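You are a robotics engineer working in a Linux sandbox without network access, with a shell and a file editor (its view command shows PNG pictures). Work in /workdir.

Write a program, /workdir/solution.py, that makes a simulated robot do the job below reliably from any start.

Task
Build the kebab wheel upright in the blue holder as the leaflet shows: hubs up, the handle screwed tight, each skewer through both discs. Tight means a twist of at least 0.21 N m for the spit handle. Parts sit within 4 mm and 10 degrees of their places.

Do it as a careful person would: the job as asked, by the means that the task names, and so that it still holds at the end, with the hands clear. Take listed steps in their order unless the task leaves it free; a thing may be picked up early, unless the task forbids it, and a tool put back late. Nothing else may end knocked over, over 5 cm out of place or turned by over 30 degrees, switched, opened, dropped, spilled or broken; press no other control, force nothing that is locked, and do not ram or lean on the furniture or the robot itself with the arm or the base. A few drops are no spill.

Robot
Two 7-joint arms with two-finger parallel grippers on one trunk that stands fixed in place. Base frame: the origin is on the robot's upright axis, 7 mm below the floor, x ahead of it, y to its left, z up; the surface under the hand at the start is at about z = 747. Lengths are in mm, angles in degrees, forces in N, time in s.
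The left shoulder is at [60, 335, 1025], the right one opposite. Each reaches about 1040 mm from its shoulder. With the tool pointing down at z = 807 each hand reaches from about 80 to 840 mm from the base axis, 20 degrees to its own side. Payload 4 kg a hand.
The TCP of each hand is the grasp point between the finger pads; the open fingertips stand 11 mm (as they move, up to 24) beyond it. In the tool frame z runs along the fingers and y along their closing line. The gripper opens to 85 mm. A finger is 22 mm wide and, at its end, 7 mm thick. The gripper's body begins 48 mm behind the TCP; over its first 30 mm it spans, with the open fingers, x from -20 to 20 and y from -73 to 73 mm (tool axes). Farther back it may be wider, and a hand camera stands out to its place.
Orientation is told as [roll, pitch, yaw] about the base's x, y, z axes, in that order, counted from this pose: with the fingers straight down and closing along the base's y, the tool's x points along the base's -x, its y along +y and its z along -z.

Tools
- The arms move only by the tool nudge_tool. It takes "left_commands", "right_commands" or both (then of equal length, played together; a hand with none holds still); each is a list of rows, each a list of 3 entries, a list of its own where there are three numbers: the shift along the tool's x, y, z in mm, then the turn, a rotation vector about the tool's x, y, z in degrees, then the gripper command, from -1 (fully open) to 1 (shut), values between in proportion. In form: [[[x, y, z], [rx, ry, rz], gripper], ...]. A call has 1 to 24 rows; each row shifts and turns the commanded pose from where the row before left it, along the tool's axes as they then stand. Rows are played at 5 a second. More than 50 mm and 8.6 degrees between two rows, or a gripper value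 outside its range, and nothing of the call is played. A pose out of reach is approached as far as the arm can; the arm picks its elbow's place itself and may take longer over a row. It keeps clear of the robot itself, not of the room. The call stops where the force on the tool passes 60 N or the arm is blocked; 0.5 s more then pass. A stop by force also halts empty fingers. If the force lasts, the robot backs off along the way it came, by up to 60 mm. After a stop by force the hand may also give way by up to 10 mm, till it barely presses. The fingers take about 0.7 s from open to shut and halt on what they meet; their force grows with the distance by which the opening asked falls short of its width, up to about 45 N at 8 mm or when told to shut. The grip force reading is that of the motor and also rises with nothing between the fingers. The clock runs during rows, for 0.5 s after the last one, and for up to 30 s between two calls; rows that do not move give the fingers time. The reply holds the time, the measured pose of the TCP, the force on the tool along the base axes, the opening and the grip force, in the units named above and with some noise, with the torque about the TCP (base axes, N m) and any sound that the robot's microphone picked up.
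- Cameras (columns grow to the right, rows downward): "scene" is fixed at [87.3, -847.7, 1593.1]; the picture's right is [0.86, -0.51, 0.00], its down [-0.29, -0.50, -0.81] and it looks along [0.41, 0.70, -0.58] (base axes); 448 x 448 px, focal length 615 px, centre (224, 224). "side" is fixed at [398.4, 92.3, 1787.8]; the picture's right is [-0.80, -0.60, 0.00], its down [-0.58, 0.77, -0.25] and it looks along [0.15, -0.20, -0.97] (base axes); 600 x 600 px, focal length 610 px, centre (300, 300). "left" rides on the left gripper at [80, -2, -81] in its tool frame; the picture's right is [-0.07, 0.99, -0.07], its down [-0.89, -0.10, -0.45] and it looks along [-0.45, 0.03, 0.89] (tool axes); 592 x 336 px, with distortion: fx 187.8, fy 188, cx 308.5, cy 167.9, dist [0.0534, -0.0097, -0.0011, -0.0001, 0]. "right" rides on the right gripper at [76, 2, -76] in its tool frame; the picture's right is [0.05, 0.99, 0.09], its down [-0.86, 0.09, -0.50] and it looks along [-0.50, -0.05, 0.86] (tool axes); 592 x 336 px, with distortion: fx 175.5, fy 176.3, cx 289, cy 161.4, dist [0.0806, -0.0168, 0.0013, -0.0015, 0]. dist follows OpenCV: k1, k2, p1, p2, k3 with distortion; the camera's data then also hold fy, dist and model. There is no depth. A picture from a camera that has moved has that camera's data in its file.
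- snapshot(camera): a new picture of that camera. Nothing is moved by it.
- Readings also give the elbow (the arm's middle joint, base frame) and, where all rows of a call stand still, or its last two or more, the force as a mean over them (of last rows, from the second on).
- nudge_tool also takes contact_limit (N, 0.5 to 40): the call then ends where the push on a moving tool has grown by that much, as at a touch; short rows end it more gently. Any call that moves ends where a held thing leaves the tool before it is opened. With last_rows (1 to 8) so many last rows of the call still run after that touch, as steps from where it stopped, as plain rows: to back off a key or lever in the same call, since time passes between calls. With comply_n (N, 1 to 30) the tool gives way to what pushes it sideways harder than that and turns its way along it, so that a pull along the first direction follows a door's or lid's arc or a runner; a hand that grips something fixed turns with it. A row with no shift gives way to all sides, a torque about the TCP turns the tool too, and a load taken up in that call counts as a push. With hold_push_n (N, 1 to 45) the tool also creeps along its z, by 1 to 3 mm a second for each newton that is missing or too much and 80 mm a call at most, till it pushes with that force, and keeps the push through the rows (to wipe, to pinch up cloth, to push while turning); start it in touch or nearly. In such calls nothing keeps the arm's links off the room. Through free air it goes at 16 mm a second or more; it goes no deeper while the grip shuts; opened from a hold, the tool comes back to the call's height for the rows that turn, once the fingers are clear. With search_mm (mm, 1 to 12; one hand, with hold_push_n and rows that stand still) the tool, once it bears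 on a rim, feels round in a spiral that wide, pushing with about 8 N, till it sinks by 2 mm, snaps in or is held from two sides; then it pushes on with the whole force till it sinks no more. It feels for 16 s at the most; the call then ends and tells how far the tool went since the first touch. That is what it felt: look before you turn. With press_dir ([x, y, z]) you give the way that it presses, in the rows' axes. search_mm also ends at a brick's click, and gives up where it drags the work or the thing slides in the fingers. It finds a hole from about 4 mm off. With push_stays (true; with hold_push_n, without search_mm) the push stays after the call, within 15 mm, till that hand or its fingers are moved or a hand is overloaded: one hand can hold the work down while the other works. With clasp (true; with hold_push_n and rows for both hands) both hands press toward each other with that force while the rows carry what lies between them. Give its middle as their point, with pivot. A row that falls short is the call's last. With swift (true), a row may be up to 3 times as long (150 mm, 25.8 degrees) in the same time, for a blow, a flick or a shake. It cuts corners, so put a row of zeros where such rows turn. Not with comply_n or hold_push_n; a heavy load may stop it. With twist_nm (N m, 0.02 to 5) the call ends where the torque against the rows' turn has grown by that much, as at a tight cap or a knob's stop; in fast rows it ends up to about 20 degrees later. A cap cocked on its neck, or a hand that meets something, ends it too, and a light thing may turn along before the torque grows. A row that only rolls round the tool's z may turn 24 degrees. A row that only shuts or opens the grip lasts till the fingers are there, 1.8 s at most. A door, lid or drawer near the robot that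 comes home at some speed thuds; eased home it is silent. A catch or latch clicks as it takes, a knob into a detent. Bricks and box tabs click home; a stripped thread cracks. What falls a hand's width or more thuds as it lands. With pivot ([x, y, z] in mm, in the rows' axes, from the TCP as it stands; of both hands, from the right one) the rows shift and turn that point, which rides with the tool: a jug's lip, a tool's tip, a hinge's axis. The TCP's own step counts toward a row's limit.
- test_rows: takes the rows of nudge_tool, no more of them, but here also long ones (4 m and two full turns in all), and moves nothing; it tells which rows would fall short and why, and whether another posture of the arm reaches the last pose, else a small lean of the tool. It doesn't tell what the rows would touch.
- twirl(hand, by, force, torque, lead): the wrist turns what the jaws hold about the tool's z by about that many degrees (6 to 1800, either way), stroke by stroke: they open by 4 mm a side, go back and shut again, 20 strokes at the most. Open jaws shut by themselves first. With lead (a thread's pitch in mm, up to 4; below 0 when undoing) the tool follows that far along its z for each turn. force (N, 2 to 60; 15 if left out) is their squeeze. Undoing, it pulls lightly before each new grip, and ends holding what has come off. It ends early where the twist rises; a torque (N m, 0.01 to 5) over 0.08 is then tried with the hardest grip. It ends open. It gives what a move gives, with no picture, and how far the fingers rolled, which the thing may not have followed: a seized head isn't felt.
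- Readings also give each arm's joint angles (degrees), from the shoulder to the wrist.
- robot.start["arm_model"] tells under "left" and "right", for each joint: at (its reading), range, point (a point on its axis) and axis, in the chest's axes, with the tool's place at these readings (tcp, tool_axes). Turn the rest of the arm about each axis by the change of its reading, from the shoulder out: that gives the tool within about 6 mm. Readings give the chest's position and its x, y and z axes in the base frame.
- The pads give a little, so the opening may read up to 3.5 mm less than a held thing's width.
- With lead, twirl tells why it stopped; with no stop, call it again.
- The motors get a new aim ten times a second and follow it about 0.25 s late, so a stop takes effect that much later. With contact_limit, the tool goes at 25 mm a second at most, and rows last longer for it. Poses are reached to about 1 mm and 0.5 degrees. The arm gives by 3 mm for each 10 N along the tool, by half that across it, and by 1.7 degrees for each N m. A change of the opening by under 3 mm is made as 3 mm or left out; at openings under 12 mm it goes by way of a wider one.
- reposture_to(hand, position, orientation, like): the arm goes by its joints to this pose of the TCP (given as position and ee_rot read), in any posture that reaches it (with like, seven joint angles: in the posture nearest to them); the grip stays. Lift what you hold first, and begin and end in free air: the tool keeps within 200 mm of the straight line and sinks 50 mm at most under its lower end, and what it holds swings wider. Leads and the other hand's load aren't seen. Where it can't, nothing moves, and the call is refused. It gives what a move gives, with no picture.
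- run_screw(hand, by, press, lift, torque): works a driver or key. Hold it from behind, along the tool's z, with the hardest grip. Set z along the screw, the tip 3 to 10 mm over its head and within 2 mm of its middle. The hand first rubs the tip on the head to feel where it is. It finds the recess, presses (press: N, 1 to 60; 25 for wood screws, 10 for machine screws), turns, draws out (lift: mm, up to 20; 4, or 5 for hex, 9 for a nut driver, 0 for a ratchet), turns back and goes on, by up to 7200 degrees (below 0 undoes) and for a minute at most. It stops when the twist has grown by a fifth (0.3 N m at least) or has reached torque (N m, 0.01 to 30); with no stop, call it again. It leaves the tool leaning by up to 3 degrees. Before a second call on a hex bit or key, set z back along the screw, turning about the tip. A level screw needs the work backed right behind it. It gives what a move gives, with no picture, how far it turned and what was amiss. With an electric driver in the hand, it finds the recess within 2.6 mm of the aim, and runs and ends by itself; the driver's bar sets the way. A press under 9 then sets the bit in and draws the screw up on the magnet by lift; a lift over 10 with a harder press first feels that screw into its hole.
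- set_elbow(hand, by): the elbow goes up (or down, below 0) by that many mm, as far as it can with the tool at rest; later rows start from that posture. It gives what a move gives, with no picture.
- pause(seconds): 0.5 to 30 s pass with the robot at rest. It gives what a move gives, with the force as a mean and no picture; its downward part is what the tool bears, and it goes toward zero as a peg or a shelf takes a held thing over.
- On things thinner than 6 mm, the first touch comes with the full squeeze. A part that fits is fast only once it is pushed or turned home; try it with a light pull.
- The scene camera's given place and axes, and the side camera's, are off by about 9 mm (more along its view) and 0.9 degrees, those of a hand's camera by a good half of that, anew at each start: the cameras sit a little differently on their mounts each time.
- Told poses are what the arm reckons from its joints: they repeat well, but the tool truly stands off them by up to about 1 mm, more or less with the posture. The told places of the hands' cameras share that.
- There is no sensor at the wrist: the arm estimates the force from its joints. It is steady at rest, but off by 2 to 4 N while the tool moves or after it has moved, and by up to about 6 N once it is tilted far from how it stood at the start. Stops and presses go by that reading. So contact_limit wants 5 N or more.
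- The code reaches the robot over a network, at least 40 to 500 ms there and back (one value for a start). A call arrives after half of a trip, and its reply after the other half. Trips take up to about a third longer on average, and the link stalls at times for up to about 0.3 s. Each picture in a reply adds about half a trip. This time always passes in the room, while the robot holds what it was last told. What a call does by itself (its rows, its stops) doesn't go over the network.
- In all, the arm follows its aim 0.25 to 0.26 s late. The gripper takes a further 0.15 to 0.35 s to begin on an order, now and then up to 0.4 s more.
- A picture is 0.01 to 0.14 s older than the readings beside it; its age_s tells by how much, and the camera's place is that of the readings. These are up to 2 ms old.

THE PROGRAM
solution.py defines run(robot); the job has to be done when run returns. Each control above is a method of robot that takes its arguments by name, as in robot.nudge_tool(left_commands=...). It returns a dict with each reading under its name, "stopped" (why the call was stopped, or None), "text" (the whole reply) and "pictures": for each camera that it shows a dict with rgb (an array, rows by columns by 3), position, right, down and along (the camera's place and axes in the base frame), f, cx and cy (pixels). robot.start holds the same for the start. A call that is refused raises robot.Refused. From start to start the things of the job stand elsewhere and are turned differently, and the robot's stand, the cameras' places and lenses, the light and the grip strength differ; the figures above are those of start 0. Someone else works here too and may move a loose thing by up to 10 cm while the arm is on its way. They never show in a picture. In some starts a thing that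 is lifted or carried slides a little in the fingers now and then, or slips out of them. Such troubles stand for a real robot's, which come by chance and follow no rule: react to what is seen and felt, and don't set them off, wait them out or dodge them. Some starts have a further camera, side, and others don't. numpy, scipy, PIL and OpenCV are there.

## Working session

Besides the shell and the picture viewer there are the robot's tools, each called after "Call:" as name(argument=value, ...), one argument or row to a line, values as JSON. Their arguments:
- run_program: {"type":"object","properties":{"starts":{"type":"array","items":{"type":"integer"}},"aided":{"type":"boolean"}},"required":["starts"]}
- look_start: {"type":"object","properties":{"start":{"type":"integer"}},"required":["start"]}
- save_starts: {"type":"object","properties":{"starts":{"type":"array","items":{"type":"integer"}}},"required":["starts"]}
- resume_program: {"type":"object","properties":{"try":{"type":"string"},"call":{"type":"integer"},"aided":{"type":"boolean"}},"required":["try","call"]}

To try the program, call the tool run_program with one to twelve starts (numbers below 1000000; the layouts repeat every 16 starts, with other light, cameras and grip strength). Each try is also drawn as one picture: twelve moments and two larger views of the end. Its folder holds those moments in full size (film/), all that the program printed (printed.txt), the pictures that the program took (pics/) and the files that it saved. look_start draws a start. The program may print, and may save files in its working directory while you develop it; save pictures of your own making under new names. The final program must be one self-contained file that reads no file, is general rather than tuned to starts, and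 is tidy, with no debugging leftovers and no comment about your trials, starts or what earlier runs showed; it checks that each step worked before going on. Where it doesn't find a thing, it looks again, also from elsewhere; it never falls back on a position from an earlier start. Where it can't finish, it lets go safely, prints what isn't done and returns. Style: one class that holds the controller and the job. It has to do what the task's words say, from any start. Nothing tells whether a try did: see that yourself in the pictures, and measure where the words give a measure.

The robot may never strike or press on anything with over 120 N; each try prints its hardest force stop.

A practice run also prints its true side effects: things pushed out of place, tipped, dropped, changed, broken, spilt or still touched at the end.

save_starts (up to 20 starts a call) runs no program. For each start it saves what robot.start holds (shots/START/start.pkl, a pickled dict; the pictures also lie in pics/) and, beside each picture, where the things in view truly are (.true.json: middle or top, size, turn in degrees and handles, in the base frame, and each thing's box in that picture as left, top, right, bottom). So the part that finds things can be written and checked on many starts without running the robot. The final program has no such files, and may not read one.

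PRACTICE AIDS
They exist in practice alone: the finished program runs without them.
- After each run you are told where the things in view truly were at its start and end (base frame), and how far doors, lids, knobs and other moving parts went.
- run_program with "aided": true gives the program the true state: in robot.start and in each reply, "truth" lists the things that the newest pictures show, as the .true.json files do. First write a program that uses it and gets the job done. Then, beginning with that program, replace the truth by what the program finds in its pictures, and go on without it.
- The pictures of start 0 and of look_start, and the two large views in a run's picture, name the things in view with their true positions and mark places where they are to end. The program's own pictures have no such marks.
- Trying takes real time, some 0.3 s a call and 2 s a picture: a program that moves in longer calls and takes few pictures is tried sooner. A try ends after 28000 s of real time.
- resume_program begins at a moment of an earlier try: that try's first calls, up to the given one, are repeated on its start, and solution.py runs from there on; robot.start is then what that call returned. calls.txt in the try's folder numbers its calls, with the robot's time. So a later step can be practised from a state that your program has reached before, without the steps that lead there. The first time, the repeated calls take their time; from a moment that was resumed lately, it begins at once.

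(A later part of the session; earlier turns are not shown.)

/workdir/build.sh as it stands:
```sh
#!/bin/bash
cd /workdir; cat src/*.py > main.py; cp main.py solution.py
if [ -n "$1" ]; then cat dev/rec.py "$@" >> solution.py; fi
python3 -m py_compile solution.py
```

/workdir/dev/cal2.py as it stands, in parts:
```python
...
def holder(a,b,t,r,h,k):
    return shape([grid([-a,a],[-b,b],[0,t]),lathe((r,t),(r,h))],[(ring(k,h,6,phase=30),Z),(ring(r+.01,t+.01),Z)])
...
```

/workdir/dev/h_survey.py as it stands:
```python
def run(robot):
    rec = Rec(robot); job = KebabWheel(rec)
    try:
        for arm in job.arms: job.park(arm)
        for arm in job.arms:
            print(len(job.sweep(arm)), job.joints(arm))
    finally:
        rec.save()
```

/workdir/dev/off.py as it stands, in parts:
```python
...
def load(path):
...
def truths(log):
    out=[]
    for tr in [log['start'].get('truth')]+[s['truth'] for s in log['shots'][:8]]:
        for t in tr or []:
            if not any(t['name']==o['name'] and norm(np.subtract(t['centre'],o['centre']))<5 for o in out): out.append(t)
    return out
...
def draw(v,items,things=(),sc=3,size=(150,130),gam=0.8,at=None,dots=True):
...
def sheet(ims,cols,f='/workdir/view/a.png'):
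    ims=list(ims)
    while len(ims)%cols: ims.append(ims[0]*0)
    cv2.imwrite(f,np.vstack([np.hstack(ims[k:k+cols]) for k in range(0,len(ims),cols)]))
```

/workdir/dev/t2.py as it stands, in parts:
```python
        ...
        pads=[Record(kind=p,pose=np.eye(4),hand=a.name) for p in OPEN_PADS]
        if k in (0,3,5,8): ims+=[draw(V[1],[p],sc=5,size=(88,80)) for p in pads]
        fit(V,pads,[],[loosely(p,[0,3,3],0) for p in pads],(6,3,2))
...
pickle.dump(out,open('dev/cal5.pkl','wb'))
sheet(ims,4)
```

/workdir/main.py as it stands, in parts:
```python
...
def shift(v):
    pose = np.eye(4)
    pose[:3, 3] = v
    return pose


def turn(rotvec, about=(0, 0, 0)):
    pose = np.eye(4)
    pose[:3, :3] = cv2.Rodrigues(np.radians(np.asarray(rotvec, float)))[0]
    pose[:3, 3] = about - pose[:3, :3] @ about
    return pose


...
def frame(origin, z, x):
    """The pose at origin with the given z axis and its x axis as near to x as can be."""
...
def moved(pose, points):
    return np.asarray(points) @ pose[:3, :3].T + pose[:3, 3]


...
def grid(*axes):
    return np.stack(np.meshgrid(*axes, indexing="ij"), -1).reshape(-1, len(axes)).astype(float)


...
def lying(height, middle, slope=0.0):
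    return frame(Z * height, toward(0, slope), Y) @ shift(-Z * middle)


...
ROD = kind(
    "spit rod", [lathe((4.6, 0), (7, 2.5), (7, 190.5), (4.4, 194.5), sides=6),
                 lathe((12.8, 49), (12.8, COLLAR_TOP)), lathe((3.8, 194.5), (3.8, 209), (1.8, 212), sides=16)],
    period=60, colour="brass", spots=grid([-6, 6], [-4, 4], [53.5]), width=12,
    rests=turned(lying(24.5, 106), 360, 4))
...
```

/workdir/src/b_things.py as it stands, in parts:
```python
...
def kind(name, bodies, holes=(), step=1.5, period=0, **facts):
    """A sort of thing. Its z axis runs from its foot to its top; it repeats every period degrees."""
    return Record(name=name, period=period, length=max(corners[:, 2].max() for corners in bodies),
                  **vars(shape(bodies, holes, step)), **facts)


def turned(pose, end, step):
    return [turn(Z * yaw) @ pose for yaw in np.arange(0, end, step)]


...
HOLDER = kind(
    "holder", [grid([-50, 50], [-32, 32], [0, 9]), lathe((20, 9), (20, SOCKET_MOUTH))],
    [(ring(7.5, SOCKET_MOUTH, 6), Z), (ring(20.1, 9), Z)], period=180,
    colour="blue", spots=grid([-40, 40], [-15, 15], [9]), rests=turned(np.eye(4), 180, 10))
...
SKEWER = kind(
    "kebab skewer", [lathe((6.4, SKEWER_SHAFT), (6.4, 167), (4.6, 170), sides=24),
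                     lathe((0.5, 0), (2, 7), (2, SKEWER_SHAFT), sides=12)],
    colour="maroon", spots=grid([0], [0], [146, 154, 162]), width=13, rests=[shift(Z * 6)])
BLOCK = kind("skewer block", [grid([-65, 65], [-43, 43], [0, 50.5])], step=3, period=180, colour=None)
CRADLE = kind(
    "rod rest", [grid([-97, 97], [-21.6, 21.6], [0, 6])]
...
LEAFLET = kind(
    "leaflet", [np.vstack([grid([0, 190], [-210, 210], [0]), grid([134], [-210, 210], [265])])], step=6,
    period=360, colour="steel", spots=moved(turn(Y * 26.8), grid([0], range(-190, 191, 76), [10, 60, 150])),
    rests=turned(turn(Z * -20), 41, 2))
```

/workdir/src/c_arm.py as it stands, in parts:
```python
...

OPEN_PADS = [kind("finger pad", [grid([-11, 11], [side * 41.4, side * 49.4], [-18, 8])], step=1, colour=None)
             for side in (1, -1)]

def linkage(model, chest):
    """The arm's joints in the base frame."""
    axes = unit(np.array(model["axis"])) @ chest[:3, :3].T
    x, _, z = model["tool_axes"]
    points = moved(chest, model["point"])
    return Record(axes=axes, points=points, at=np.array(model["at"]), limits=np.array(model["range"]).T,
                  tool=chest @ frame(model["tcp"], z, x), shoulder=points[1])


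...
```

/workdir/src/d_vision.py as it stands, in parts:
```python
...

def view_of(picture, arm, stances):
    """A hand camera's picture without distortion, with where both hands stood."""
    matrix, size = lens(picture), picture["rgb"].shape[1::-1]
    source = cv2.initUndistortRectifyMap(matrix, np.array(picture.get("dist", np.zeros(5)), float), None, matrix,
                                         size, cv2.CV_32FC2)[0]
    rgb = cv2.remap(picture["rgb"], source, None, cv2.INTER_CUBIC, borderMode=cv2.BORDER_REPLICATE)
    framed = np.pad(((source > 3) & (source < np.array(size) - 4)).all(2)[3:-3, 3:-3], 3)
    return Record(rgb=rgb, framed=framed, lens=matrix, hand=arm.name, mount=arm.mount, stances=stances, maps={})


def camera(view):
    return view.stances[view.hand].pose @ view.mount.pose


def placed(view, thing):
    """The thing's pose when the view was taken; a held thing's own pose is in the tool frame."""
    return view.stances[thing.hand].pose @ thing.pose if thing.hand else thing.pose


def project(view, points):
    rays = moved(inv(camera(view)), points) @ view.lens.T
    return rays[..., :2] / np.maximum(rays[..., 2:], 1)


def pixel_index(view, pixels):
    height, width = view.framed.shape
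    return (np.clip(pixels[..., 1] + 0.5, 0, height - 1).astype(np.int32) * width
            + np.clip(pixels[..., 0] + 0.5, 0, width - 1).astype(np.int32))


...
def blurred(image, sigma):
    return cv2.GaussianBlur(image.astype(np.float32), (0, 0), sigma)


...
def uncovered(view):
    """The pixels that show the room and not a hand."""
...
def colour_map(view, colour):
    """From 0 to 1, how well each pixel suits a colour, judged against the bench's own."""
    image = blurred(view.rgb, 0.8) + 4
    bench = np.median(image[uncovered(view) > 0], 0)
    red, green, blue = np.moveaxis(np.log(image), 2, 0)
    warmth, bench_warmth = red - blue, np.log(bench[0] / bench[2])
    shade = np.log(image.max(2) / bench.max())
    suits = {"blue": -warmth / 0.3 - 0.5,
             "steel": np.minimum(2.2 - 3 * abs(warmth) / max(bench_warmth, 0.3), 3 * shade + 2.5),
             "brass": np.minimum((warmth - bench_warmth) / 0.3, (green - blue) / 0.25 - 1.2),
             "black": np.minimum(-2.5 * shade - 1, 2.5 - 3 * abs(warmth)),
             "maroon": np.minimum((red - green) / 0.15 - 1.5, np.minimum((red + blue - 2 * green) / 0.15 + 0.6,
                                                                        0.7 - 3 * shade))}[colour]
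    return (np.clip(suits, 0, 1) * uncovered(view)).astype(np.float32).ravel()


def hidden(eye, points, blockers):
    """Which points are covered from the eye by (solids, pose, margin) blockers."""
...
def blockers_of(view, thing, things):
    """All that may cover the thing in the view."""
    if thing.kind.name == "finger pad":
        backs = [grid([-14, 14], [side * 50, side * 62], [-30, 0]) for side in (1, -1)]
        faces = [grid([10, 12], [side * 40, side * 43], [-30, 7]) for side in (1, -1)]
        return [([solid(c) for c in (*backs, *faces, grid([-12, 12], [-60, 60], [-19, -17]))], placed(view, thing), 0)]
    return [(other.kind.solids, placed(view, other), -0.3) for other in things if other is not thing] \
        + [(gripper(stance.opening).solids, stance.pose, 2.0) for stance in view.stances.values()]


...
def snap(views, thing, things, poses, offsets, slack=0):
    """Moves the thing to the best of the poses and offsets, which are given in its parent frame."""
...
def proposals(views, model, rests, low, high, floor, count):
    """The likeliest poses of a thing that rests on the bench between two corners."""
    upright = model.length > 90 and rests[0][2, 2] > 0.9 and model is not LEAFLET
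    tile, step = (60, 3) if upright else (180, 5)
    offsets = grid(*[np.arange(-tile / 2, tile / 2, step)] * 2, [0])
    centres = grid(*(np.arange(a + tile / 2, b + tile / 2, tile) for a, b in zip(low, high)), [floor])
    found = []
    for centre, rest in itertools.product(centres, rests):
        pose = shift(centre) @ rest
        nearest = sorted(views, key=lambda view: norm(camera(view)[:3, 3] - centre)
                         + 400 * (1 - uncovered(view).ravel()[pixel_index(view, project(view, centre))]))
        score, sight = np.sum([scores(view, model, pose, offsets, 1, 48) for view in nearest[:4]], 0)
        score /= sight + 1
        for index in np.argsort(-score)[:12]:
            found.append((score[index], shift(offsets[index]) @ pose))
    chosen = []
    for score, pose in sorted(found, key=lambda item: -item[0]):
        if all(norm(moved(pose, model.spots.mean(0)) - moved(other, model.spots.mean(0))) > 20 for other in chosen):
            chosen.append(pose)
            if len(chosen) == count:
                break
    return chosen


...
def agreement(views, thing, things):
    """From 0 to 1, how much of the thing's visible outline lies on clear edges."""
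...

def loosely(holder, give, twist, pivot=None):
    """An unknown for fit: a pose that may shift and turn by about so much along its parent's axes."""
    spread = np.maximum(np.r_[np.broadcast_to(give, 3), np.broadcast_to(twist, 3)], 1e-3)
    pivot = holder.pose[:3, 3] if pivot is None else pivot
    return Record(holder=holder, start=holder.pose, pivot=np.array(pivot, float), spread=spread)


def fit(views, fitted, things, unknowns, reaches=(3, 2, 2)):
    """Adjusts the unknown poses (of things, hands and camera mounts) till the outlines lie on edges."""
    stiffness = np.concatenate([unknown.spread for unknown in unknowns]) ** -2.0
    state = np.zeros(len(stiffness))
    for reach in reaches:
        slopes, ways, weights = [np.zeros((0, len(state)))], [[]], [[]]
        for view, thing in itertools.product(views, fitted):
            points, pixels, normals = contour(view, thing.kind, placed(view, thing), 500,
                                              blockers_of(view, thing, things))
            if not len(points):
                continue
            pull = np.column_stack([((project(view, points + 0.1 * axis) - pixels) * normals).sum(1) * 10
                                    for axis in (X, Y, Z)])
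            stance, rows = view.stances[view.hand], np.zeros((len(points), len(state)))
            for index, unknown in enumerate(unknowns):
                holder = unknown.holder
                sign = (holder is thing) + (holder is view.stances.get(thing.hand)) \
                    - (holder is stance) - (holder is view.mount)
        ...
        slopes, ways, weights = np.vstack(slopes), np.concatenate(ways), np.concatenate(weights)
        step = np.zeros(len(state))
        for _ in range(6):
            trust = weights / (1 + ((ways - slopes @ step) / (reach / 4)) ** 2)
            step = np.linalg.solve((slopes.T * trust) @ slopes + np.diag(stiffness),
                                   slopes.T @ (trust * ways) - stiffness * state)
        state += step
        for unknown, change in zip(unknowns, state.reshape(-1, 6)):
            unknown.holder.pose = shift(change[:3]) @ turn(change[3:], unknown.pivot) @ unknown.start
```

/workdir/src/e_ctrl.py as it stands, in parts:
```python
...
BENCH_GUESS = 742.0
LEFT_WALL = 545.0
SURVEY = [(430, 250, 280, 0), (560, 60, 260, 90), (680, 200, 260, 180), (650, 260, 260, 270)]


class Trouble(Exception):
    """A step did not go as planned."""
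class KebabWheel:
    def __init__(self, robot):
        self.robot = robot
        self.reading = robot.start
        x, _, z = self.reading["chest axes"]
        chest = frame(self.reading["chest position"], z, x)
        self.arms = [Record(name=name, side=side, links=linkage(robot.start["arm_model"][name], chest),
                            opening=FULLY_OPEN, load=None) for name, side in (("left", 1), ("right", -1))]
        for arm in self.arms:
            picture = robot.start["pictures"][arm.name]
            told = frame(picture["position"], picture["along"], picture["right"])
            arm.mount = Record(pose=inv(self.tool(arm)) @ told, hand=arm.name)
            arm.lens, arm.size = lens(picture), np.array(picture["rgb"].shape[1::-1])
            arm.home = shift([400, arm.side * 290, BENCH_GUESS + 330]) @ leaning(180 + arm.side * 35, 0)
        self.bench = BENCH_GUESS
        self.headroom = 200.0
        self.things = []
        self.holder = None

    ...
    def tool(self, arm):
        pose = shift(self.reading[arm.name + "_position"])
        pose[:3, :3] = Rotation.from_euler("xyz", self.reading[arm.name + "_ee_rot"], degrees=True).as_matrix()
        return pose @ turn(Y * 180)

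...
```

View /workdir/view/a.png

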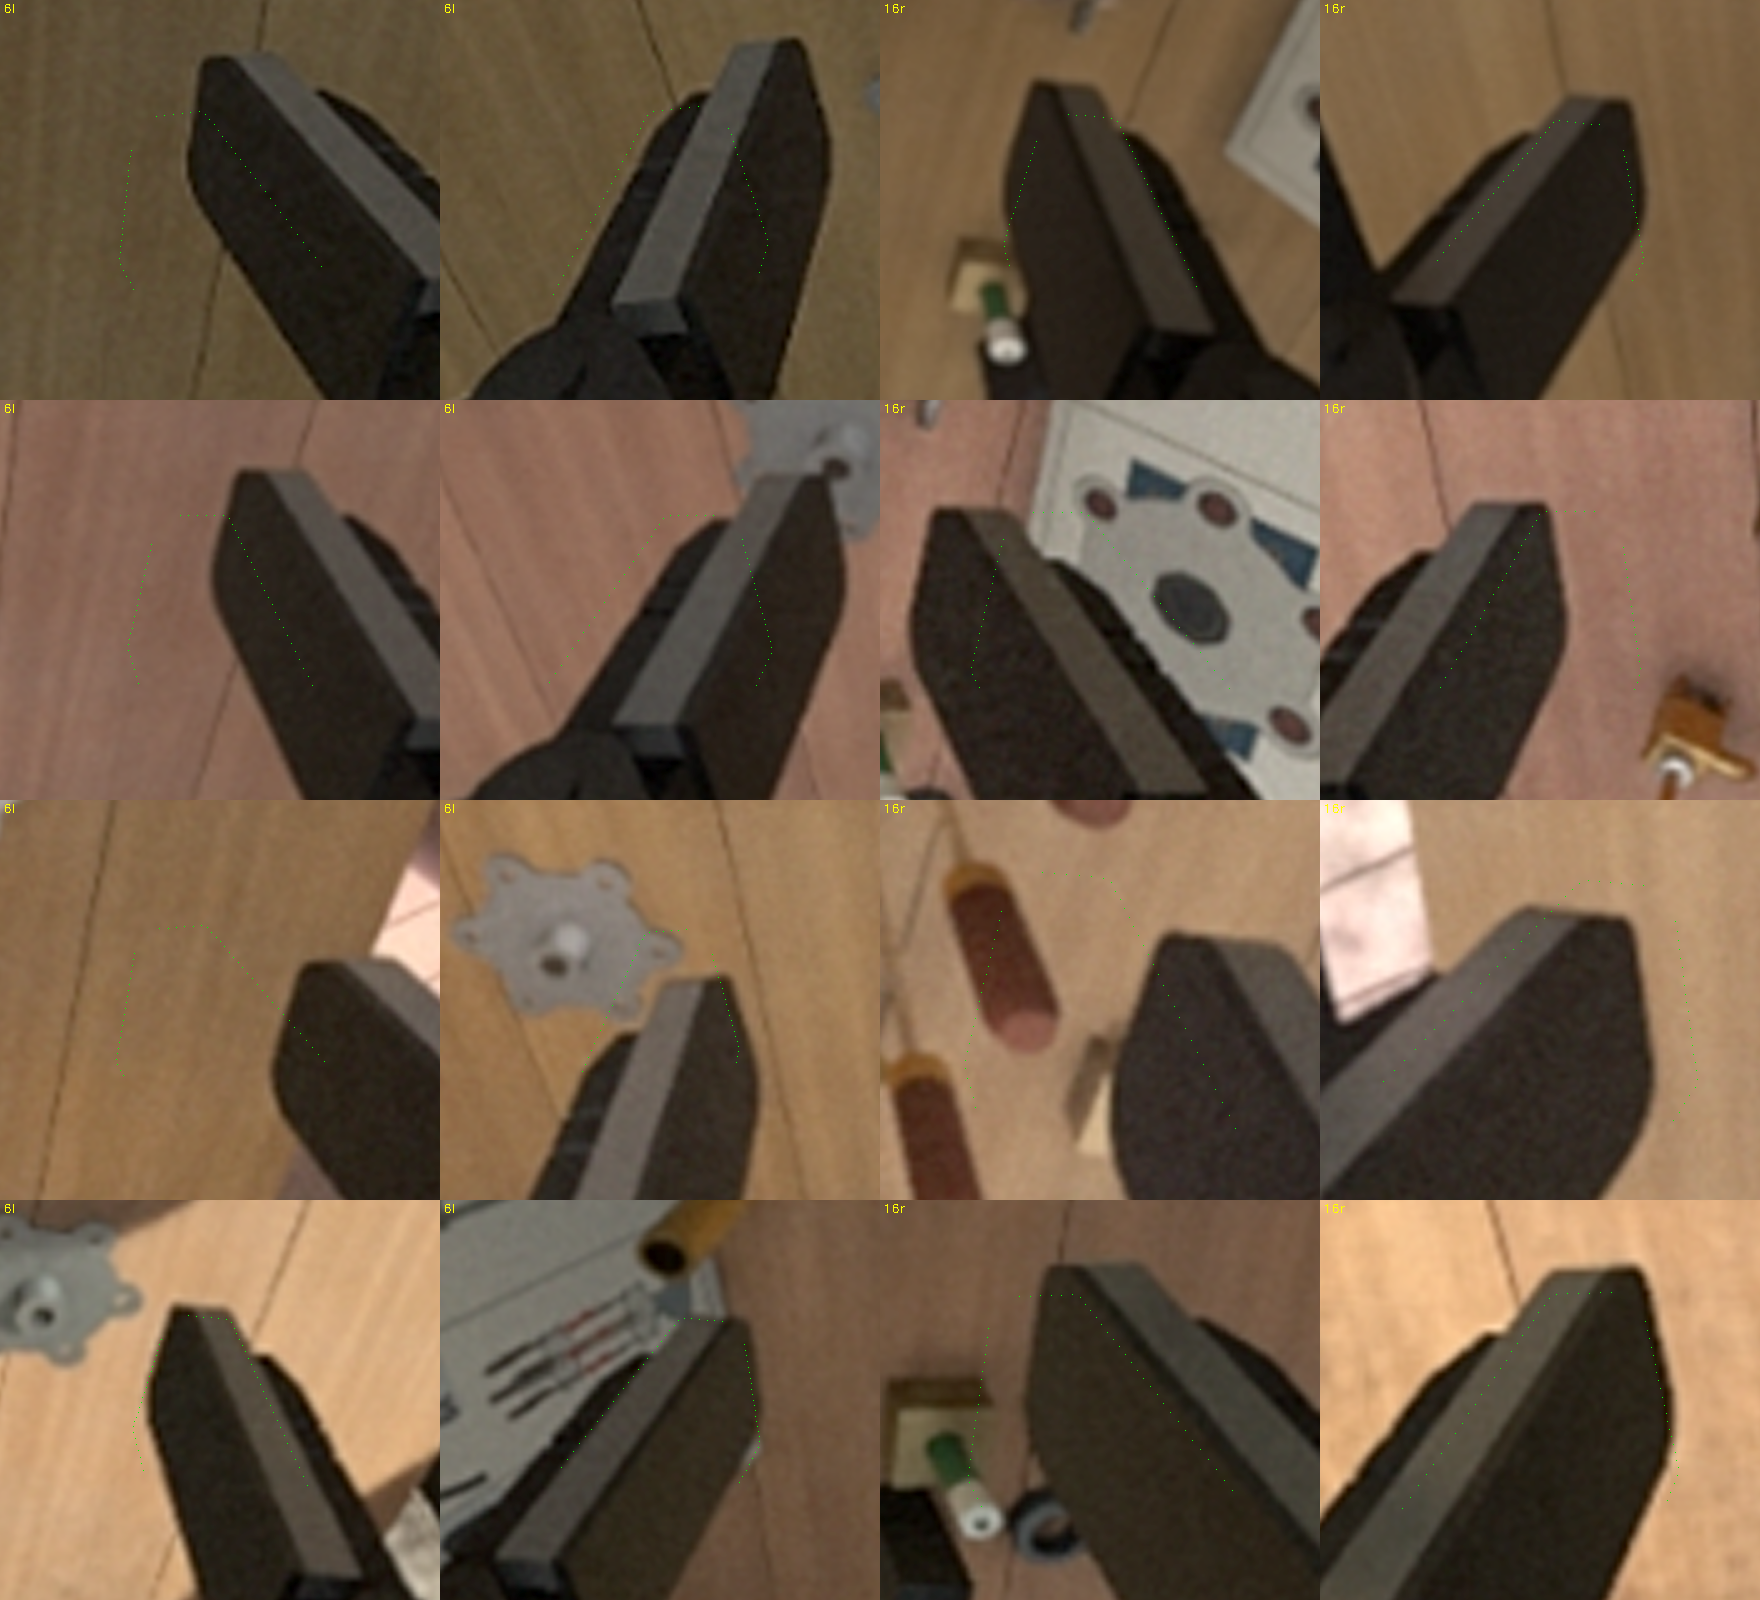

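```bash
cd /workdir && python3 - <<'E'
s=open('src/d_vision.py').read()
s=s.replace("pivot=np.array(pivot, float), spread=spread)","pivot=np.array(pivot, float), spread=spread, change=np.zeros(6))")
s=s.replace("    state = np.zeros(len(stiffness))\n","    state = np.concatenate([unknown.change for unknown in unknowns])\n")
s=s.replace("""            unknown.holder.pose = shift""","""            unknown.change = change.copy()
            unknown.holder.pose = shift""")
s=s.replace("""    framed = np.pad(""","""    stances[arm.name].pose = told_place(picture) @ inv(arm.told_mount)
    framed = np.pad(""")
s=s.replace('''def view_of(''','''def told_place(picture):
    return frame(picture["position"], picture["along"], picture["right"])


def view_of(''')
open('src/d_vision.py','w').write(s)
s=open('src/e_ctrl.py').read()
s=s.replace('''            told = frame(picture["position"], picture["along"], picture["right"])
            arm.mount = Record(pose=inv(self.tool(arm)) @ told, hand=arm.name)
''','''            arm.told_mount = inv(self.tool(arm)) @ told_place(picture)
            arm.mount = Record(pose=arm.told_mount, hand=arm.name)
''')
open('src/e_ctrl.py','w').write(s)
E
./build.sh dev/h_survey.py; sed -i 's/sc=5,size=(88,80)/sc=3,size=(72,70)/; s/sheet(ims,4)/sheet(ims,8)/' dev/t2.py; python3 dev/t2.py; python3 -c "
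import pickle;s=pickle.load(open('/workdir/runs/005_start0/log.pkl','rb'))['shots'][0]['pic'];print({k:v for k,v in s.items() if k!='rgb'})"
```

```text
0 747.1 [([0.1 , 0.17]), ([1.13, 0.82])] | [-4.91 -4.87 -0.28] [-0.16 -0.7 ] [ 0.18 -0.91]| [-1.36  5.92 -3.69] [ 0.63 -0.49] [ 0.99 -0.12]
1 740.8 [([-0.9 ,  0.67]), ([-0.35,  0.48])] | [-3.2   3.72  4.92] [ 0.29 -0.85] [ 0.99 -0.61]| [-3.08  5.5   4.86] [0.09 0.26] [0.65 0.85]
2 743.1 [([-0.1 , -0.03]), ([-0.51,  0.57])] | [-7.16 -2.89  6.18] [0.47 1.28] [ 0.49 -0.39]| [-1.    3.84  5.88] [0.06 1.67] [0.43 2.2 ]
3 735.8 [([-0.1 ,  0.19]), ([ 0.27, -0.65])] | [-2.46 -9.22 -3.99] [-0.46  0.31] [ 0.27 -0.02]| [-2.35  5.14 -1.5 ] [1.24 1.71] [0.3  1.34]
4 743.1 [([-0.58, -0.21]), ([ 0.85, -0.49])] | [-1.62  9.81 10.26] [ 0.25 -0.62] [ 0.64 -0.16]| [-4.31  2.13 15.68] [ 0.41 -0.11] [ 1.12 -0.23]
5 737.8 [([0.01, 0.  ]), ([ 0.68, -0.  ])] | [-8.54 -7.62 16.35] [0.27 2.25] [0.04 0.98]| [-10.13  -1.77  18.51] [0.78 1.41] [1.68 1.87]
6 746.1 [([-0.86, -1.39]), ([-0.44,  0.25])] | [-2.31  3.1  12.8 ] [ 1.14 -0.95] [0.72 0.09]| [-2.26  6.37  1.95] [ 0.4  -0.33] [ 0.41 -0.63]
7 743.1 [([-0.56,  0.27]), ([-0.29,  0.06])] | [-4.74  3.15  2.75] [-0.12 -0.99] [ 0.48 -0.68]| [ 1.    2.47 -1.61] [0.36 1.28] [0.33 1.47]
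8 746.8 [([-0.8, -0.1]), ([-0.74,  0.13])] | [-3.13 -0.26  6.79] [ 0.5  -0.22] [ 0.46 -0.1 ]| [-9.18 -3.21  5.42] [-0.22  0.09] [ 0.67 -0.39]
9 746.1 [([-0.26, -0.39]), ([ 0.67, -0.02])] | [ 4.2   1.7  -3.24] [-0.1  -0.19] [ 0.01 -0.14]| [  2.37   2.53 -11.54] [ 0.69 -0.02] [-0.43  0.28]
10 748.1 [([-0.05,  0.26]), ([ 0.29, -0.5 ])] | [-2.3  -5.36 -4.45] [-0.18 -0.5 ] [ 0.58 -1.49]| [-4.41  2.45  4.91] [0.46 1.11] [-0.    1.35]
11 736.8 [([0.  , 1.32]), ([0.63, 2.  ])] | [ 6.19 -2.19  3.84] [1.27 1.71] [0.39 1.63]| [-4.78  4.39 11.  ] [1.34 1.7 ] [-0.78  2.22]
[ 0.27  0.04  0.44 -0.15] [0.51 1.06 0.27 0.79] [0.52 0.69 0.45 0.85] [0.44 0.83 0.64 0.99]
{'position': array([ 349.9,  248.8, 1102.9]), 'right': array([0.0712, 0.9952, 0.0671]), 'down': array([ 0.8867, -0.094 ,  0.4527]), 'along': array([ 0.4569,  0.0272, -0.8891]), 'f': 187.8, 'cx': 308.5, 'cy': 167.9, 'fy': 188.0, 'dist': array([ 0.0534, -0.0097, -0.0011, -0.0001,  0.    ]), 'model': 'radial', 'age_s': 0.034}
```

View /workdir/view/a.png

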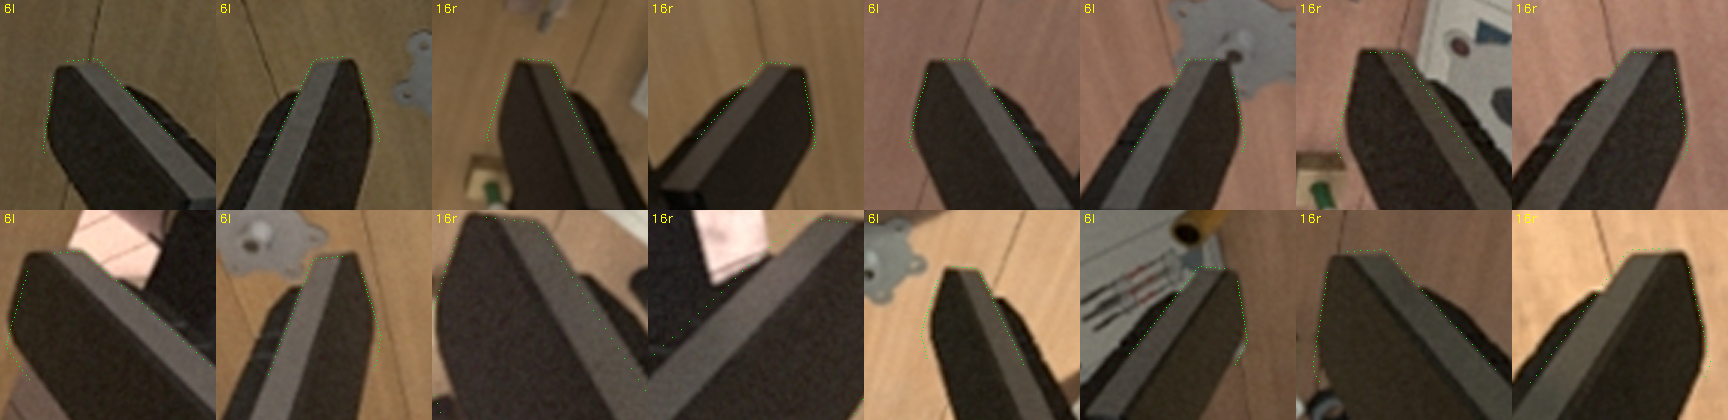

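```bash
cd /workdir && python3 - <<'E'
s=open('src/d_vision.py').read()
s=s.replace("if thing.kind.name == \"finger pad\":","if thing.kind is OPEN_PADS:")
open('src/d_vision.py','w').write(s)
s=open('src/c_arm.py').read()
a=s.index('OPEN_PADS =');b=s.index('def linkage')
s=s[:a]+'''OPEN_PADS = kind("finger pads", [grid([-11, 11], [side * 41.4, side * 49.4], [-18, 8.3]) for side in (1, -1)],
                 step=1, colour=None)


'''+s[b:]
open('src/c_arm.py','w').write(s)
E
cat > src/f_find.py <<'E'

    # ------------------------------------------------------------ finding things

    def calibrate(self, views):
        """Finds the holder, and from it and the hands' own finger pads where the cameras truly sit."""
        pads = [Record(kind=OPEN_PADS, pose=np.eye(4), hand=arm.name) for arm in self.arms]
        for arm, pad in zip(self.arms, pads):
            snap([view for view in views if view.hand == arm.name], pad, [], [np.eye(4)],
                 grid(*[np.arange(-15, 16, 1.0)] * 2, range(-30, 31, 2)) @ arm.mount.pose[:3, :3].T, slack=1)
            arm.mount.pose, pad.pose = inv(pad.pose) @ arm.mount.pose, np.eye(4)
        best = 0.35
        for pose in proposals(views, HOLDER, HOLDER.rests, *WORKSPACE, self.bench, 3):
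            holder, before = Record(kind=HOLDER, pose=pose, hand=None), [arm.mount.pose for arm in self.arms]
            unknowns = [loosely(holder, 10, [0, 0, 5])] + [loosely(arm.mount, 2, 0.5) for arm in self.arms]
            fit(views, [holder, *pads], [], unknowns, (12, 8, 5, 3, 2))
            if agreement(views, holder, []) > best:
                self.holder, self.things, self.bench = holder, [holder], holder.pose[2, 3]
                return pads, unknowns
            for arm, mount in zip(self.arms, before):
                arm.mount.pose = mount
        raise Trouble("the holder is not to be seen")

    def search(self, views, model, rests, low, high, count=1, give=(3, 3, 0.3), twist=(0, 0, 5)):
        """The things of a kind that the views show best, the clearest first."""
        found = []
        for pose in proposals(views, model, rests, low, high, self.bench, 2 * count + 4):
            thing = Record(kind=model, pose=pose, hand=None)
            fit(views, [thing], self.things, [loosely(thing, give, twist, middle(thing))], (4, 3, 2, 2))
            thing.clearness = agreement(views, thing, self.things)
            thing.tint = tint(views, thing, self.things)
            found.append(thing)
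        return sorted(found, key=lambda thing: -thing.clearness)
E
python3 - <<'E'
s=open('/workdir/src/d_vision.py').read()
s=s.replace('''def loosely(''','''def tint(views, thing, things):
    """From 0 to 1, how well the thing has its kind's colour where it is in sight."""
    suits = [[0]]
    for view in views:
        spots = moved(placed(view, thing), thing.kind.spots)
        index = pixel_index(view, project(view, spots))
        seen = (uncovered(view).ravel()[index] > 0) & ~hidden(camera(view)[:3, 3], spots, blockers_of(view, thing, things))
        suits.append(colour_map(view, thing.kind.colour)[index[seen]])
    return np.concatenate(suits).mean()


def loosely(''')
s=s.replace('''        for view, thing in itertools.product(views, fitted):
''','''        for view, thing in itertools.product(views, fitted):
            if thing.kind is OPEN_PADS and (thing.hand != view.hand or view.stances[view.hand].opening < 84):
                continue
''')
open('/workdir/src/d_vision.py','w').write(s)
s=open('/workdir/src/b_things.py').read()
s=s.replace('''def turned(''','''def middle(thing):
    return moved(thing.pose, Z * thing.kind.length / 2)


def turned(''')
open('/workdir/src/b_things.py','w').write(s)
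s=open('/workdir/src/e_ctrl.py').read()
s=s.replace("LEFT_WALL = 545.0\n","LEFT_WALL = 545.0\nWORKSPACE = (220, -450), (940, 450)\n")
open('/workdir/src/e_ctrl.py','w').write(s)
E
rm src/f_job.py; ./build.sh dev/h_survey.py; cat > dev/t3.py <<'E'
exec(open('/workdir/dev/off.py').read())
C=pickle.load(open('dev/cal5.pkl','rb'))
for k in map(int,sys.argv[1].split(',')):
    log,job,views=load(f'005_start{k}');t=time.time();T=truths(log)
    job.calibrate(views)
    print(k,'bench err',round(job.bench-C[k]['bench'],1),job.holder.pose[:2,3]-C[k]['holder'][:2,3],[a.mount.pose[:3,3]-m[:3,3] for a,m in zip(job.arms,C[k]['mounts'])],round(time.time()-t,1))
    for name in sys.argv[2:]:
        model=globals()[name];n={'DISC':2,'SKEWER':6}.get(name,1);t=time.time()
        F=job.search(views,model,model.rests,*WORKSPACE,n)
        tr=[x for x in T if x['name']==model.name];line=''
        for f in F[:n+2]:
            c=middle(f) if model is not LEAFLET else moved(f.pose,[96,0,132])
            e=min((c-x['centre'] for x in tr),key=norm)
            line+=f' | {f.clearness:.2f} {f.tint:.2f} '+(f'{e.round(1)}' if norm(e)<12 and n<6 else f'{norm(e):.0f}')
        print('  ',name,round(time.time()-t),line)
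E
python3 dev/t3.py 0,1,2,3,4,5,6,7,8,9,10,11; python3 dev/t3.py 0,8 LEAFLET DISC ROD SLEEVE HANDLE SKEWER
```

```text
0 bench err 0.4 [-0.5  0.1] [array([0.48, 0.13, 0.97]), array([ 0.38, -1.17,  0.38])] 4.0
1 bench err 1.0 [-0.    0.05] [array([ 0.71, -0.89,  0.73]), array([ 0.43, -0.52, -0.66])] 3.7
2 bench err 2.7 [-1.31  0.63] [array([ 0.45, -0.13,  0.12]), array([ 0.55, -0.63, -1.72])] 3.7
3 bench err 0.6 [-0.17 -0.22] [array([ 0.72,  0.2 , -0.36]), array([-0.73, -0.96, -0.37])] 3.7
4 bench err 1.0 [0.2  0.23] [array([ 0.46, -0.63,  0.7 ]), array([ 0.6 , -0.98,  0.15])] 3.8
5 bench err 3.0 [-1.35  0.19] [array([ 0.28,  0.51, -0.94]), array([ 0.66, -1.83, -1.9 ])] 4.1
6 bench err -0.1 [0.37 0.45] [array([-0.14, -1.25,  1.44]), array([ 0.07, -0.39,  0.91])] 3.8
7 bench err 0.9 [0.08 0.22] [array([ 0.72, -0.19,  0.92]), array([-0.04, -0.45, -1.07])] 3.7
8 bench err 1.1 [0.23 0.09] [array([ 0.22, -0.68,  0.83]), array([ 0.63, -0.13, -0.24])] 3.7
9 bench err -0.2 [-0.35 -0.26] [array([0.09, 0.16, 0.41]), array([-0.88, -0.46,  1.34])] 3.6
10 bench err 0.7 [-0.62  0.01] [array([0.92, 0.18, 0.73]), array([-0.35, -0.43, -0.52])] 3.4
11 bench err -0.1 [-0.05 -0.27] [array([-0.82, -1.07, -0.65]), array([-1.56, -0.57,  0.02])] 3.3
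0 bench err 0.4 [-0.5  0.1] [array([0.48, 0.13, 0.97]), array([ 0.38, -1.17,  0.38])] 3.3
   LEAFLET 4  | 0.47 0.98 [ 2.1 -0.4 -0.1] | 0.34 0.71 144 | 0.34 0.79 77
   DISC 2  | 0.68 0.97 [-0.1  0.5 -0.2] | 0.53 0.98 [1.4 0.4 0.2] | 0.15 0.97 283 | 0.15 0.85 522
   ROD 12  | 0.46 0.76 [ 0.2 -0.3 -0.4] | 0.20 0.66 95 | 0.13 0.89 421
   SLEEVE 1  | 0.68 0.94 [ 0.1 -0.6  0.2] | 0.25 0.31 322 | 0.21 0.30 379
   HANDLE 2  | 0.47 0.86 [-0.   0.4  0. ] | 0.27 0.92 605 | 0.24 0.92 569
   SKEWER 1  | 0.49 0.00 306 | 0.42 0.00 289 | 0.42 0.00 1 | 0.40 0.02 1 | 0.40 0.03 1 | 0.39 0.03 1 | 0.39 0.00 1 | 0.37 0.00 328
8 bench err 1.1 [0.23 0.09] [array([ 0.22, -0.68,  0.83]), array([ 0.63, -0.13, -0.24])] 3.3
   LEAFLET 4  | 0.48 0.81 [1.3 0.6 0.2] | 0.31 0.75 35 | 0.31 0.62 131
   DISC 2  | 0.58 0.95 [-0.2  0.1  1.6] | 0.52 0.98 [ 0.1 -0.4  1.5] | 0.13 0.89 440 | 0.12 0.79 331
   ROD 11  | 0.45 0.66 [-0.   0.9  0.4] | 0.22 0.93 485 | 0.19 0.96 118
   SLEEVE 1  | 0.60 0.94 [0.2 0.4 0.8] | 0.26 0.50 596 | 0.24 0.45 592
   HANDLE 2  | 0.52 0.85 [-0.3  0.2  0.5] | 0.27 0.44 402 | 0.23 0.92 501
   SKEWER 1  | 0.51 0.73 2 | 0.49 0.85 2 | 0.45 0.77 2 | 0.45 0.91 2 | 0.44 0.91 2 | 0.42 0.94 2 | 0.29 0.14 464 | 0.26 0.13 515
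```

```bash
cd /workdir && python3 - <<'E'
exec(open('/workdir/dev/off.py').read())
C=pickle.load(open('dev/cal5.pkl','rb'))
for k in range(12):
    log,job,views=load(f'005_start{k}');T=truths(log)
    for a,m in zip(job.arms,C[k]['mounts']): a.mount.pose=m
    line=f'{k:2d}'
    for h in ('left','right'):
        c=[];b=[]
        for v in views:
            if v.hand!=h: continue
            P=np.array([np.add(x['centre'],[0,0,69]) for x in T if x['name']=='kebab skewer']);i=pixel_index(v,project(v,P));i=i[uncovered(v).ravel()[i]>0]
            im=blurred(v.rgb,0.8)+4;B=np.median(im[uncovered(v)>0],0)
            c+=list(np.log(im.reshape(-1,3)[i]));b+=[np.log(B)]*len(i)
        c=np.median(c,0);b=np.median(b,0)
        f=lambda c:np.array([c[0]-c[1],c[1]-c[2]])
        line+=f' | grip {f(c)} bench {f(b)} shade {c[0]-b[0]:.2f}'
    print(line)
E
```

```text
 0 | grip [0.44 0.62] bench [0.2  0.41] shade -0.60 | grip [0.49 0.73] bench [0.26 0.39] shade -0.76
 1 | grip [0.63 0.42] bench [0.25 0.48] shade -0.69 | grip [0.64 0.42] bench [0.21 0.47] shade -0.82
 2 | grip [0.56 0.31] bench [0.27 0.26] shade -0.75 | grip [0.46 0.2 ] bench [0.18 0.13] shade -0.94
 3 | grip [0.51 0.6 ] bench [0.32 0.23] shade -0.58 | grip [0.51 0.58] bench [0.3  0.17] shade -0.88
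numpy/_core/fromnumeric.py:3860: RuntimeWarning: Mean of empty slice.
  return _methods._mean(a, axis=axis, dtype=dtype,
numpy/_core/_methods.py:144: RuntimeWarning: invalid value encountered in scalar divide
  ret = ret.dtype.type(ret / rcount)
Traceback (most recent call last):
  File "<stdin>", line 16, in <module>
  File "<stdin>", line 15, in <lambda>
IndexError: invalid index to scalar variable.
```

```bash
cd /workdir && python3 - <<'E'
s=open('src/d_vision.py').read()
a=s.index('             "maroon"');b=s.index('    return (np.clip(suits')
s=s[:a]+'''             "maroon": np.minimum((red - green - np.log(bench[0] / bench[1])) / 0.1, -3 * shade)}[colour]
'''+s[b:]
s=s.replace('''    upright = model.length > 90 and rests[0][2, 2] > 0.9 and model is not LEAFLET
    tile, step = (60, 3) if upright else (180, 5)
''','''    tile, step = (60, 3) if len(rests) == 1 else (180, 5)
''')
open('src/d_vision.py','w').write(s)
s=open('src/b_things.py').read()
s=s.replace('''CRADLE = kind(''','''SLOTS = grid([-46, 0, 46], [-25, 25], [6])
RACK = kind(
    "block of skewers", [BLOCK.solids[0].corners] + [slot + SKEWER.solids[0].corners for slot in SLOTS], step=3,
    colour="maroon", spots=SLOTS + Z * 154, rests=turned(np.eye(4), 180, 6))
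CRADLE = kind(''')
open('src/b_things.py','w').write(s)
E
./build.sh dev/h_survey.py; sed -i "s/tr=\[x for x in T if x\['name'\]==model.name\]/tr=[x for x in T if x['name']==model.name] or [dict(centre=np.mean([x['centre'] for x in T if x['name']=='kebab skewer'],0))]/" dev/t3.py
(python3 dev/t3.py 1,2,3,4,5 LEAFLET DISC ROD SLEEVE HANDLE RACK > /tmp/a.txt &  python3 dev/t3.py 6,7,9,10,11 LEAFLET DISC ROD SLEEVE HANDLE RACK > /tmp/b.txt; wait); for n in LEAFLET DISC ROD SLEEVE HANDLE RACK; do cat /tmp/a.txt /tmp/b.txt | grep $n | cut -c1-110; done
```

```text
   LEAFLET 4  | 0.52 0.93 [-0.7 -0.2  0.3] | 0.32 0.85 19 | 0.29 0.79 88
   LEAFLET 4  | 0.52 0.92 [4.5 0.8 1.9] | 0.37 0.82 73 | 0.37 0.78 165
   LEAFLET 4  | 0.49 0.98 [ 0.8 -0.5  0.8] | 0.39 0.86 91 | 0.28 0.61 130
   LEAFLET 4  | 0.45 0.98 [ 0.8 -0.7  0.5] | 0.34 0.86 90 | 0.32 0.86 56
   LEAFLET 5  | 0.43 0.95 [2.4 1.2 2. ] | 0.35 0.62 169 | 0.33 0.72 57
   LEAFLET 4  | 0.46 0.99 [ 1.1 -1.7 -0.5] | 0.36 0.75 169 | 0.35 0.84 92
   LEAFLET 4  | 0.46 0.96 [2.9 2.  0.1] | 0.31 0.62 119 | 0.30 0.79 90
   LEAFLET 3  | 0.41 0.91 [ 3.6 -0.8 -0.8] | 0.34 0.65 140 | 0.30 0.80 42
   LEAFLET 4  | 0.42 0.91 [ 2.3 -1.2 -0.2] | 0.32 0.55 128 | 0.29 0.74 67
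   LEAFLET 5  | 0.44 0.98 [ 3.7  0.8 -1. ] | 0.31 0.86 86 | 0.29 0.85 40
   DISC 2  | 0.50 0.92 [-0.4  0.1  1.5] | 0.49 0.98 [-0.3  0.2  1.3] | 0.13 0.94 395 | 0.13 0.94 295
   DISC 2  | 0.59 0.98 [-0.8  0.2  2.4] | 0.52 0.96 [-1.  -0.4  2.6] | 0.16 0.96 398 | 0.15 0.81 22
   DISC 2  | 0.57 0.98 [-0.2  0.4  1. ] | 0.53 0.93 [ 0.1 -0.9  0.6] | 0.15 0.90 474 | 0.15 0.93 213
   DISC 2  | 0.62 0.98 [ 0.  -0.3  0.5] | 0.52 0.96 [ 0.8 -0.7  0.4] | 0.18 0.90 491 | 0.14 0.89 399
   DISC 2  | 0.60 0.96 [-0.3  0.5  3.3] | 0.46 0.97 [ 0.1 -1.8  3.4] | 0.16 0.93 332 | 0.16 0.90 369
   DISC 2  | 0.66 0.95 [-0.3 -0.8 -0.3] | 0.61 0.97 [ 0.   0.1 -0.2] | 0.14 0.96 365 | 0.13 0.94 358
   DISC 2  | 0.56 0.96 [-0.3  0.2  0.8] | 0.52 0.96 [-0.9 -0.3  0.6] | 0.14 0.95 182 | 0.14 0.96 331
   DISC 2  | 0.64 0.98 [-0.4 -0.8 -0.9] | 0.52 0.97 [ 0.7 -0.4 -0.8] | 0.17 0.88 469 | 0.14 0.83 466
   DISC 2  | 0.57 0.97 [-0.2 -0.5  0.5] | 0.50 0.97 [ 0.2 -0.2  0.2] | 0.14 0.93 273 | 0.14 0.90 247
   DISC 2  | 0.56 0.96 [-0.   1.   0.4] | 0.46 0.97 [0.  1.8 0.1] | 0.15 0.94 353 | 0.14 0.95 340
   ROD 12  | 0.41 0.62 [-1.1 -0.4  0.6] | 0.20 0.27 592 | 0.16 0.74 396
   ROD 13  | 0.15 0.69 358 | 0.15 0.92 371 | 0.15 0.93 305
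   ROD 14  | 0.52 0.58 [-0.1 -0.6  0.4] | 0.22 0.89 112 | 0.15 0.54 411
   ROD 13  | 0.22 0.74 113 | 0.14 0.60 337 | 0.12 0.59 193
   ROD 14  | 0.18 0.77 [-4.7  0.3  3.2] | 0.17 0.79 431 | 0.11 0.90 404
   ROD 12  | 0.31 0.14 518 | 0.05 0.59 502 | 0.05 0.77 697
   ROD 13  | 0.47 0.50 [-0.3  0.2  0.1] | 0.24 0.63 415 | 0.24 0.74 410
   ROD 14  | 0.54 0.63 [ 0.4 -0.9 -0.5] | 0.16 0.66 357 | 0.11 0.74 315
   ROD 13  | 0.47 0.78 [-1.2 -0.8  0.4] | 0.19 0.81 461 | 0.17 0.83 468
   ROD 14  | 0.48 0.68 [0.5 0.2 0.4] | 0.24 0.64 98 | 0.18 0.72 353
   SLEEVE 1  | 0.66 0.93 [-0.7 -0.3  0.7] | 0.27 0.39 301 | 0.25 0.43 303
   SLEEVE 1  | 0.54 0.90 [-1.7  0.2  2.7] | 0.42 0.89 13 | 0.32 0.00 372
   SLEEVE 1  | 0.68 0.96 [-0.1 -0.5 -0. ] | 0.37 0.18 629 | 0.22 0.29 322
   SLEEVE 1  | 0.63 0.88 [ 0.6 -0.7  0.6] | 0.21 0.67 21 | 0.18 0.57 402
   SLEEVE 1  | 0.65 0.96 [-1.2 -1.2  2.6] | 0.17 0.31 24 | 0.14 0.31 438
   SLEEVE 1  | 0.67 0.94 [ 0.3  0.2 -0.3] | 0.22 0.74 21 | 0.15 0.55 506
   SLEEVE 1  | 0.68 0.91 [0.1 0.1 0.7] | 0.28 0.19 323 | 0.26 0.27 293
   SLEEVE 1  | 0.61 0.94 [-0.2 -0.9 -0.1] | 0.26 0.20 241 | 0.24 0.38 21
   SLEEVE 1  | 0.60 0.91 [-0.5 -1.6  0.6] | 0.26 0.24 326 | 0.19 0.31 537
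   SLEEVE 1  | 0.60 0.94 [ 0.2  1.2 -0.3] | 0.28 0.00 253 | 0.21 0.17 285
   HANDLE 2  | 0.48 0.74 [-0.7  1.3  0.3] | 0.24 0.61 533 | 0.20 0.38 541
   HANDLE 2  | 0.54 0.87 [-0.9  0.4  2.3] | 0.35 0.46 406 | 0.33 0.42 411
   HANDLE 2  | 0.51 0.83 [ 0.2  0.1 -0.1] | 0.26 0.83 154 | 0.25 0.93 721
   HANDLE 2  | 0.55 0.90 [ 0.4 -0.9  0.5] | 0.18 0.93 442 | 0.17 0.92 412
   HANDLE 2  | 0.51 0.87 [-2.1  0.6  2.4] | 0.19 0.46 425 | 0.10 0.91 540
   HANDLE 2  | 0.52 0.72 [-0.4 -1.1 -0.4] | 0.22 0.95 479 | 0.21 0.96 458
   HANDLE 2  | 0.57 0.80 [-0.4 -0.2  0.4] | 0.21 0.83 466 | 0.20 0.87 406
   HANDLE 2  | 0.56 0.77 [-0.1 -1.5 -0.1] | 0.21 0.80 726 | 0.16 0.92 450
   HANDLE 2  | 0.53 0.68 [-0.3  0.5  0.5] | 0.25 0.75 291 | 0.24 0.48 205
   HANDLE 2  | 0.49 0.78 [-0.9  1.3 -0.8] | 0.23 0.86 438 | 0.23 0.36 489
   RACK 5  | 0.43 0.90 [-1.   0.5 -2.2] | 0.26 0.65 47 | 0.24 0.69 33
   RACK 6  | 0.43 0.96 [ 0.8  1.  -0.7] | 0.28 0.68 48 | 0.27 0.64 32
   RACK 5  | 0.45 0.96 [-0.3 -0.3 -2.8] | 0.28 0.63 47 | 0.26 0.66 32
   RACK 6  | 0.48 0.96 [-0.2 -0.7 -2.1] | 0.28 0.72 47 | 0.25 0.76 47
   RACK 5  | 0.30 0.93 [-0.   0.  -0.7] | 0.20 0.62 48 | 0.19 0.68 32
   RACK 5  | 0.47 0.95 [-0.9  0.1 -3. ] | 0.28 0.65 47 | 0.26 0.63 30
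   RACK 6  | 0.46 0.95 [ 0.2 -0.1 -2.3] | 0.26 0.63 31 | 0.26 0.55 47
   RACK 5  | 0.47 0.92 [ 0.  -0.5 -2.8] | 0.29 0.62 47 | 0.29 0.56 30
   RACK 5  | 0.38 0.96 [ 0.2  0.  -2.4] | 0.24 0.70 47 | 0.23 0.71 33
   RACK 6  | 0.43 0.97 [ 0.8  0.6 -3.4] | 0.28 0.65 47 | 0.24 0.67 46
```

```bash
cd /workdir && python3 - <<'E'
exec(open('/workdir/dev/off.py').read())
C=pickle.load(open('dev/cal5.pkl','rb'));ims=[]
for k in (2,4,5,6):
    log,job,views=load(f'005_start{k}');T=truths(log)
    for a,m in zip(job.arms,C[k]['mounts']): a.mount.pose=m
    x=[x for x in T if x['name']=='spit rod'][0]
    rod=Record(kind=ROD,pose=shift([*x['centre'][:2],C[k]['bench']])@turn(Z*(x['yaw']-90))@lying(24.5,106),hand=None)
    cr=Record(kind=CRADLE,pose=shift([*x['centre'][:2],C[k]['bench']])@turn(Z*(x['yaw']-90)),hand=None)
    fit(views,[rod],[cr],[loosely(rod,[3,3,1],[0,0,3],middle(rod))]);c0=cr.pose
    fit(views,[cr],[rod],[loosely(cr,[5,5,0],[0,0,3])],(6,3,2))
    print(k,agreement(views,rod,[cr]),agreement(views,cr,[rod]),moved(inv(cr.pose),middle(rod)))
    ims+=[draw(views[i],[rod,cr],[rod,cr],sc=2.5,size=(170,130)) for i in (2,5,6,7)]
sheet(ims,4)
E
```

```text
2 0.5564955148429903 0.5305410886192666 [-1.54 -0.24 24.83]
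4 0.46841642137941414 0.43440499343268085 [-1.25  0.42 24.31]
5 0.5177496142527923 0.4465222257055926 [-1.46  0.32 24.03]
6 0.5052948108537039 0.49694858592511654 [-1.11  0.28 23.64]
```

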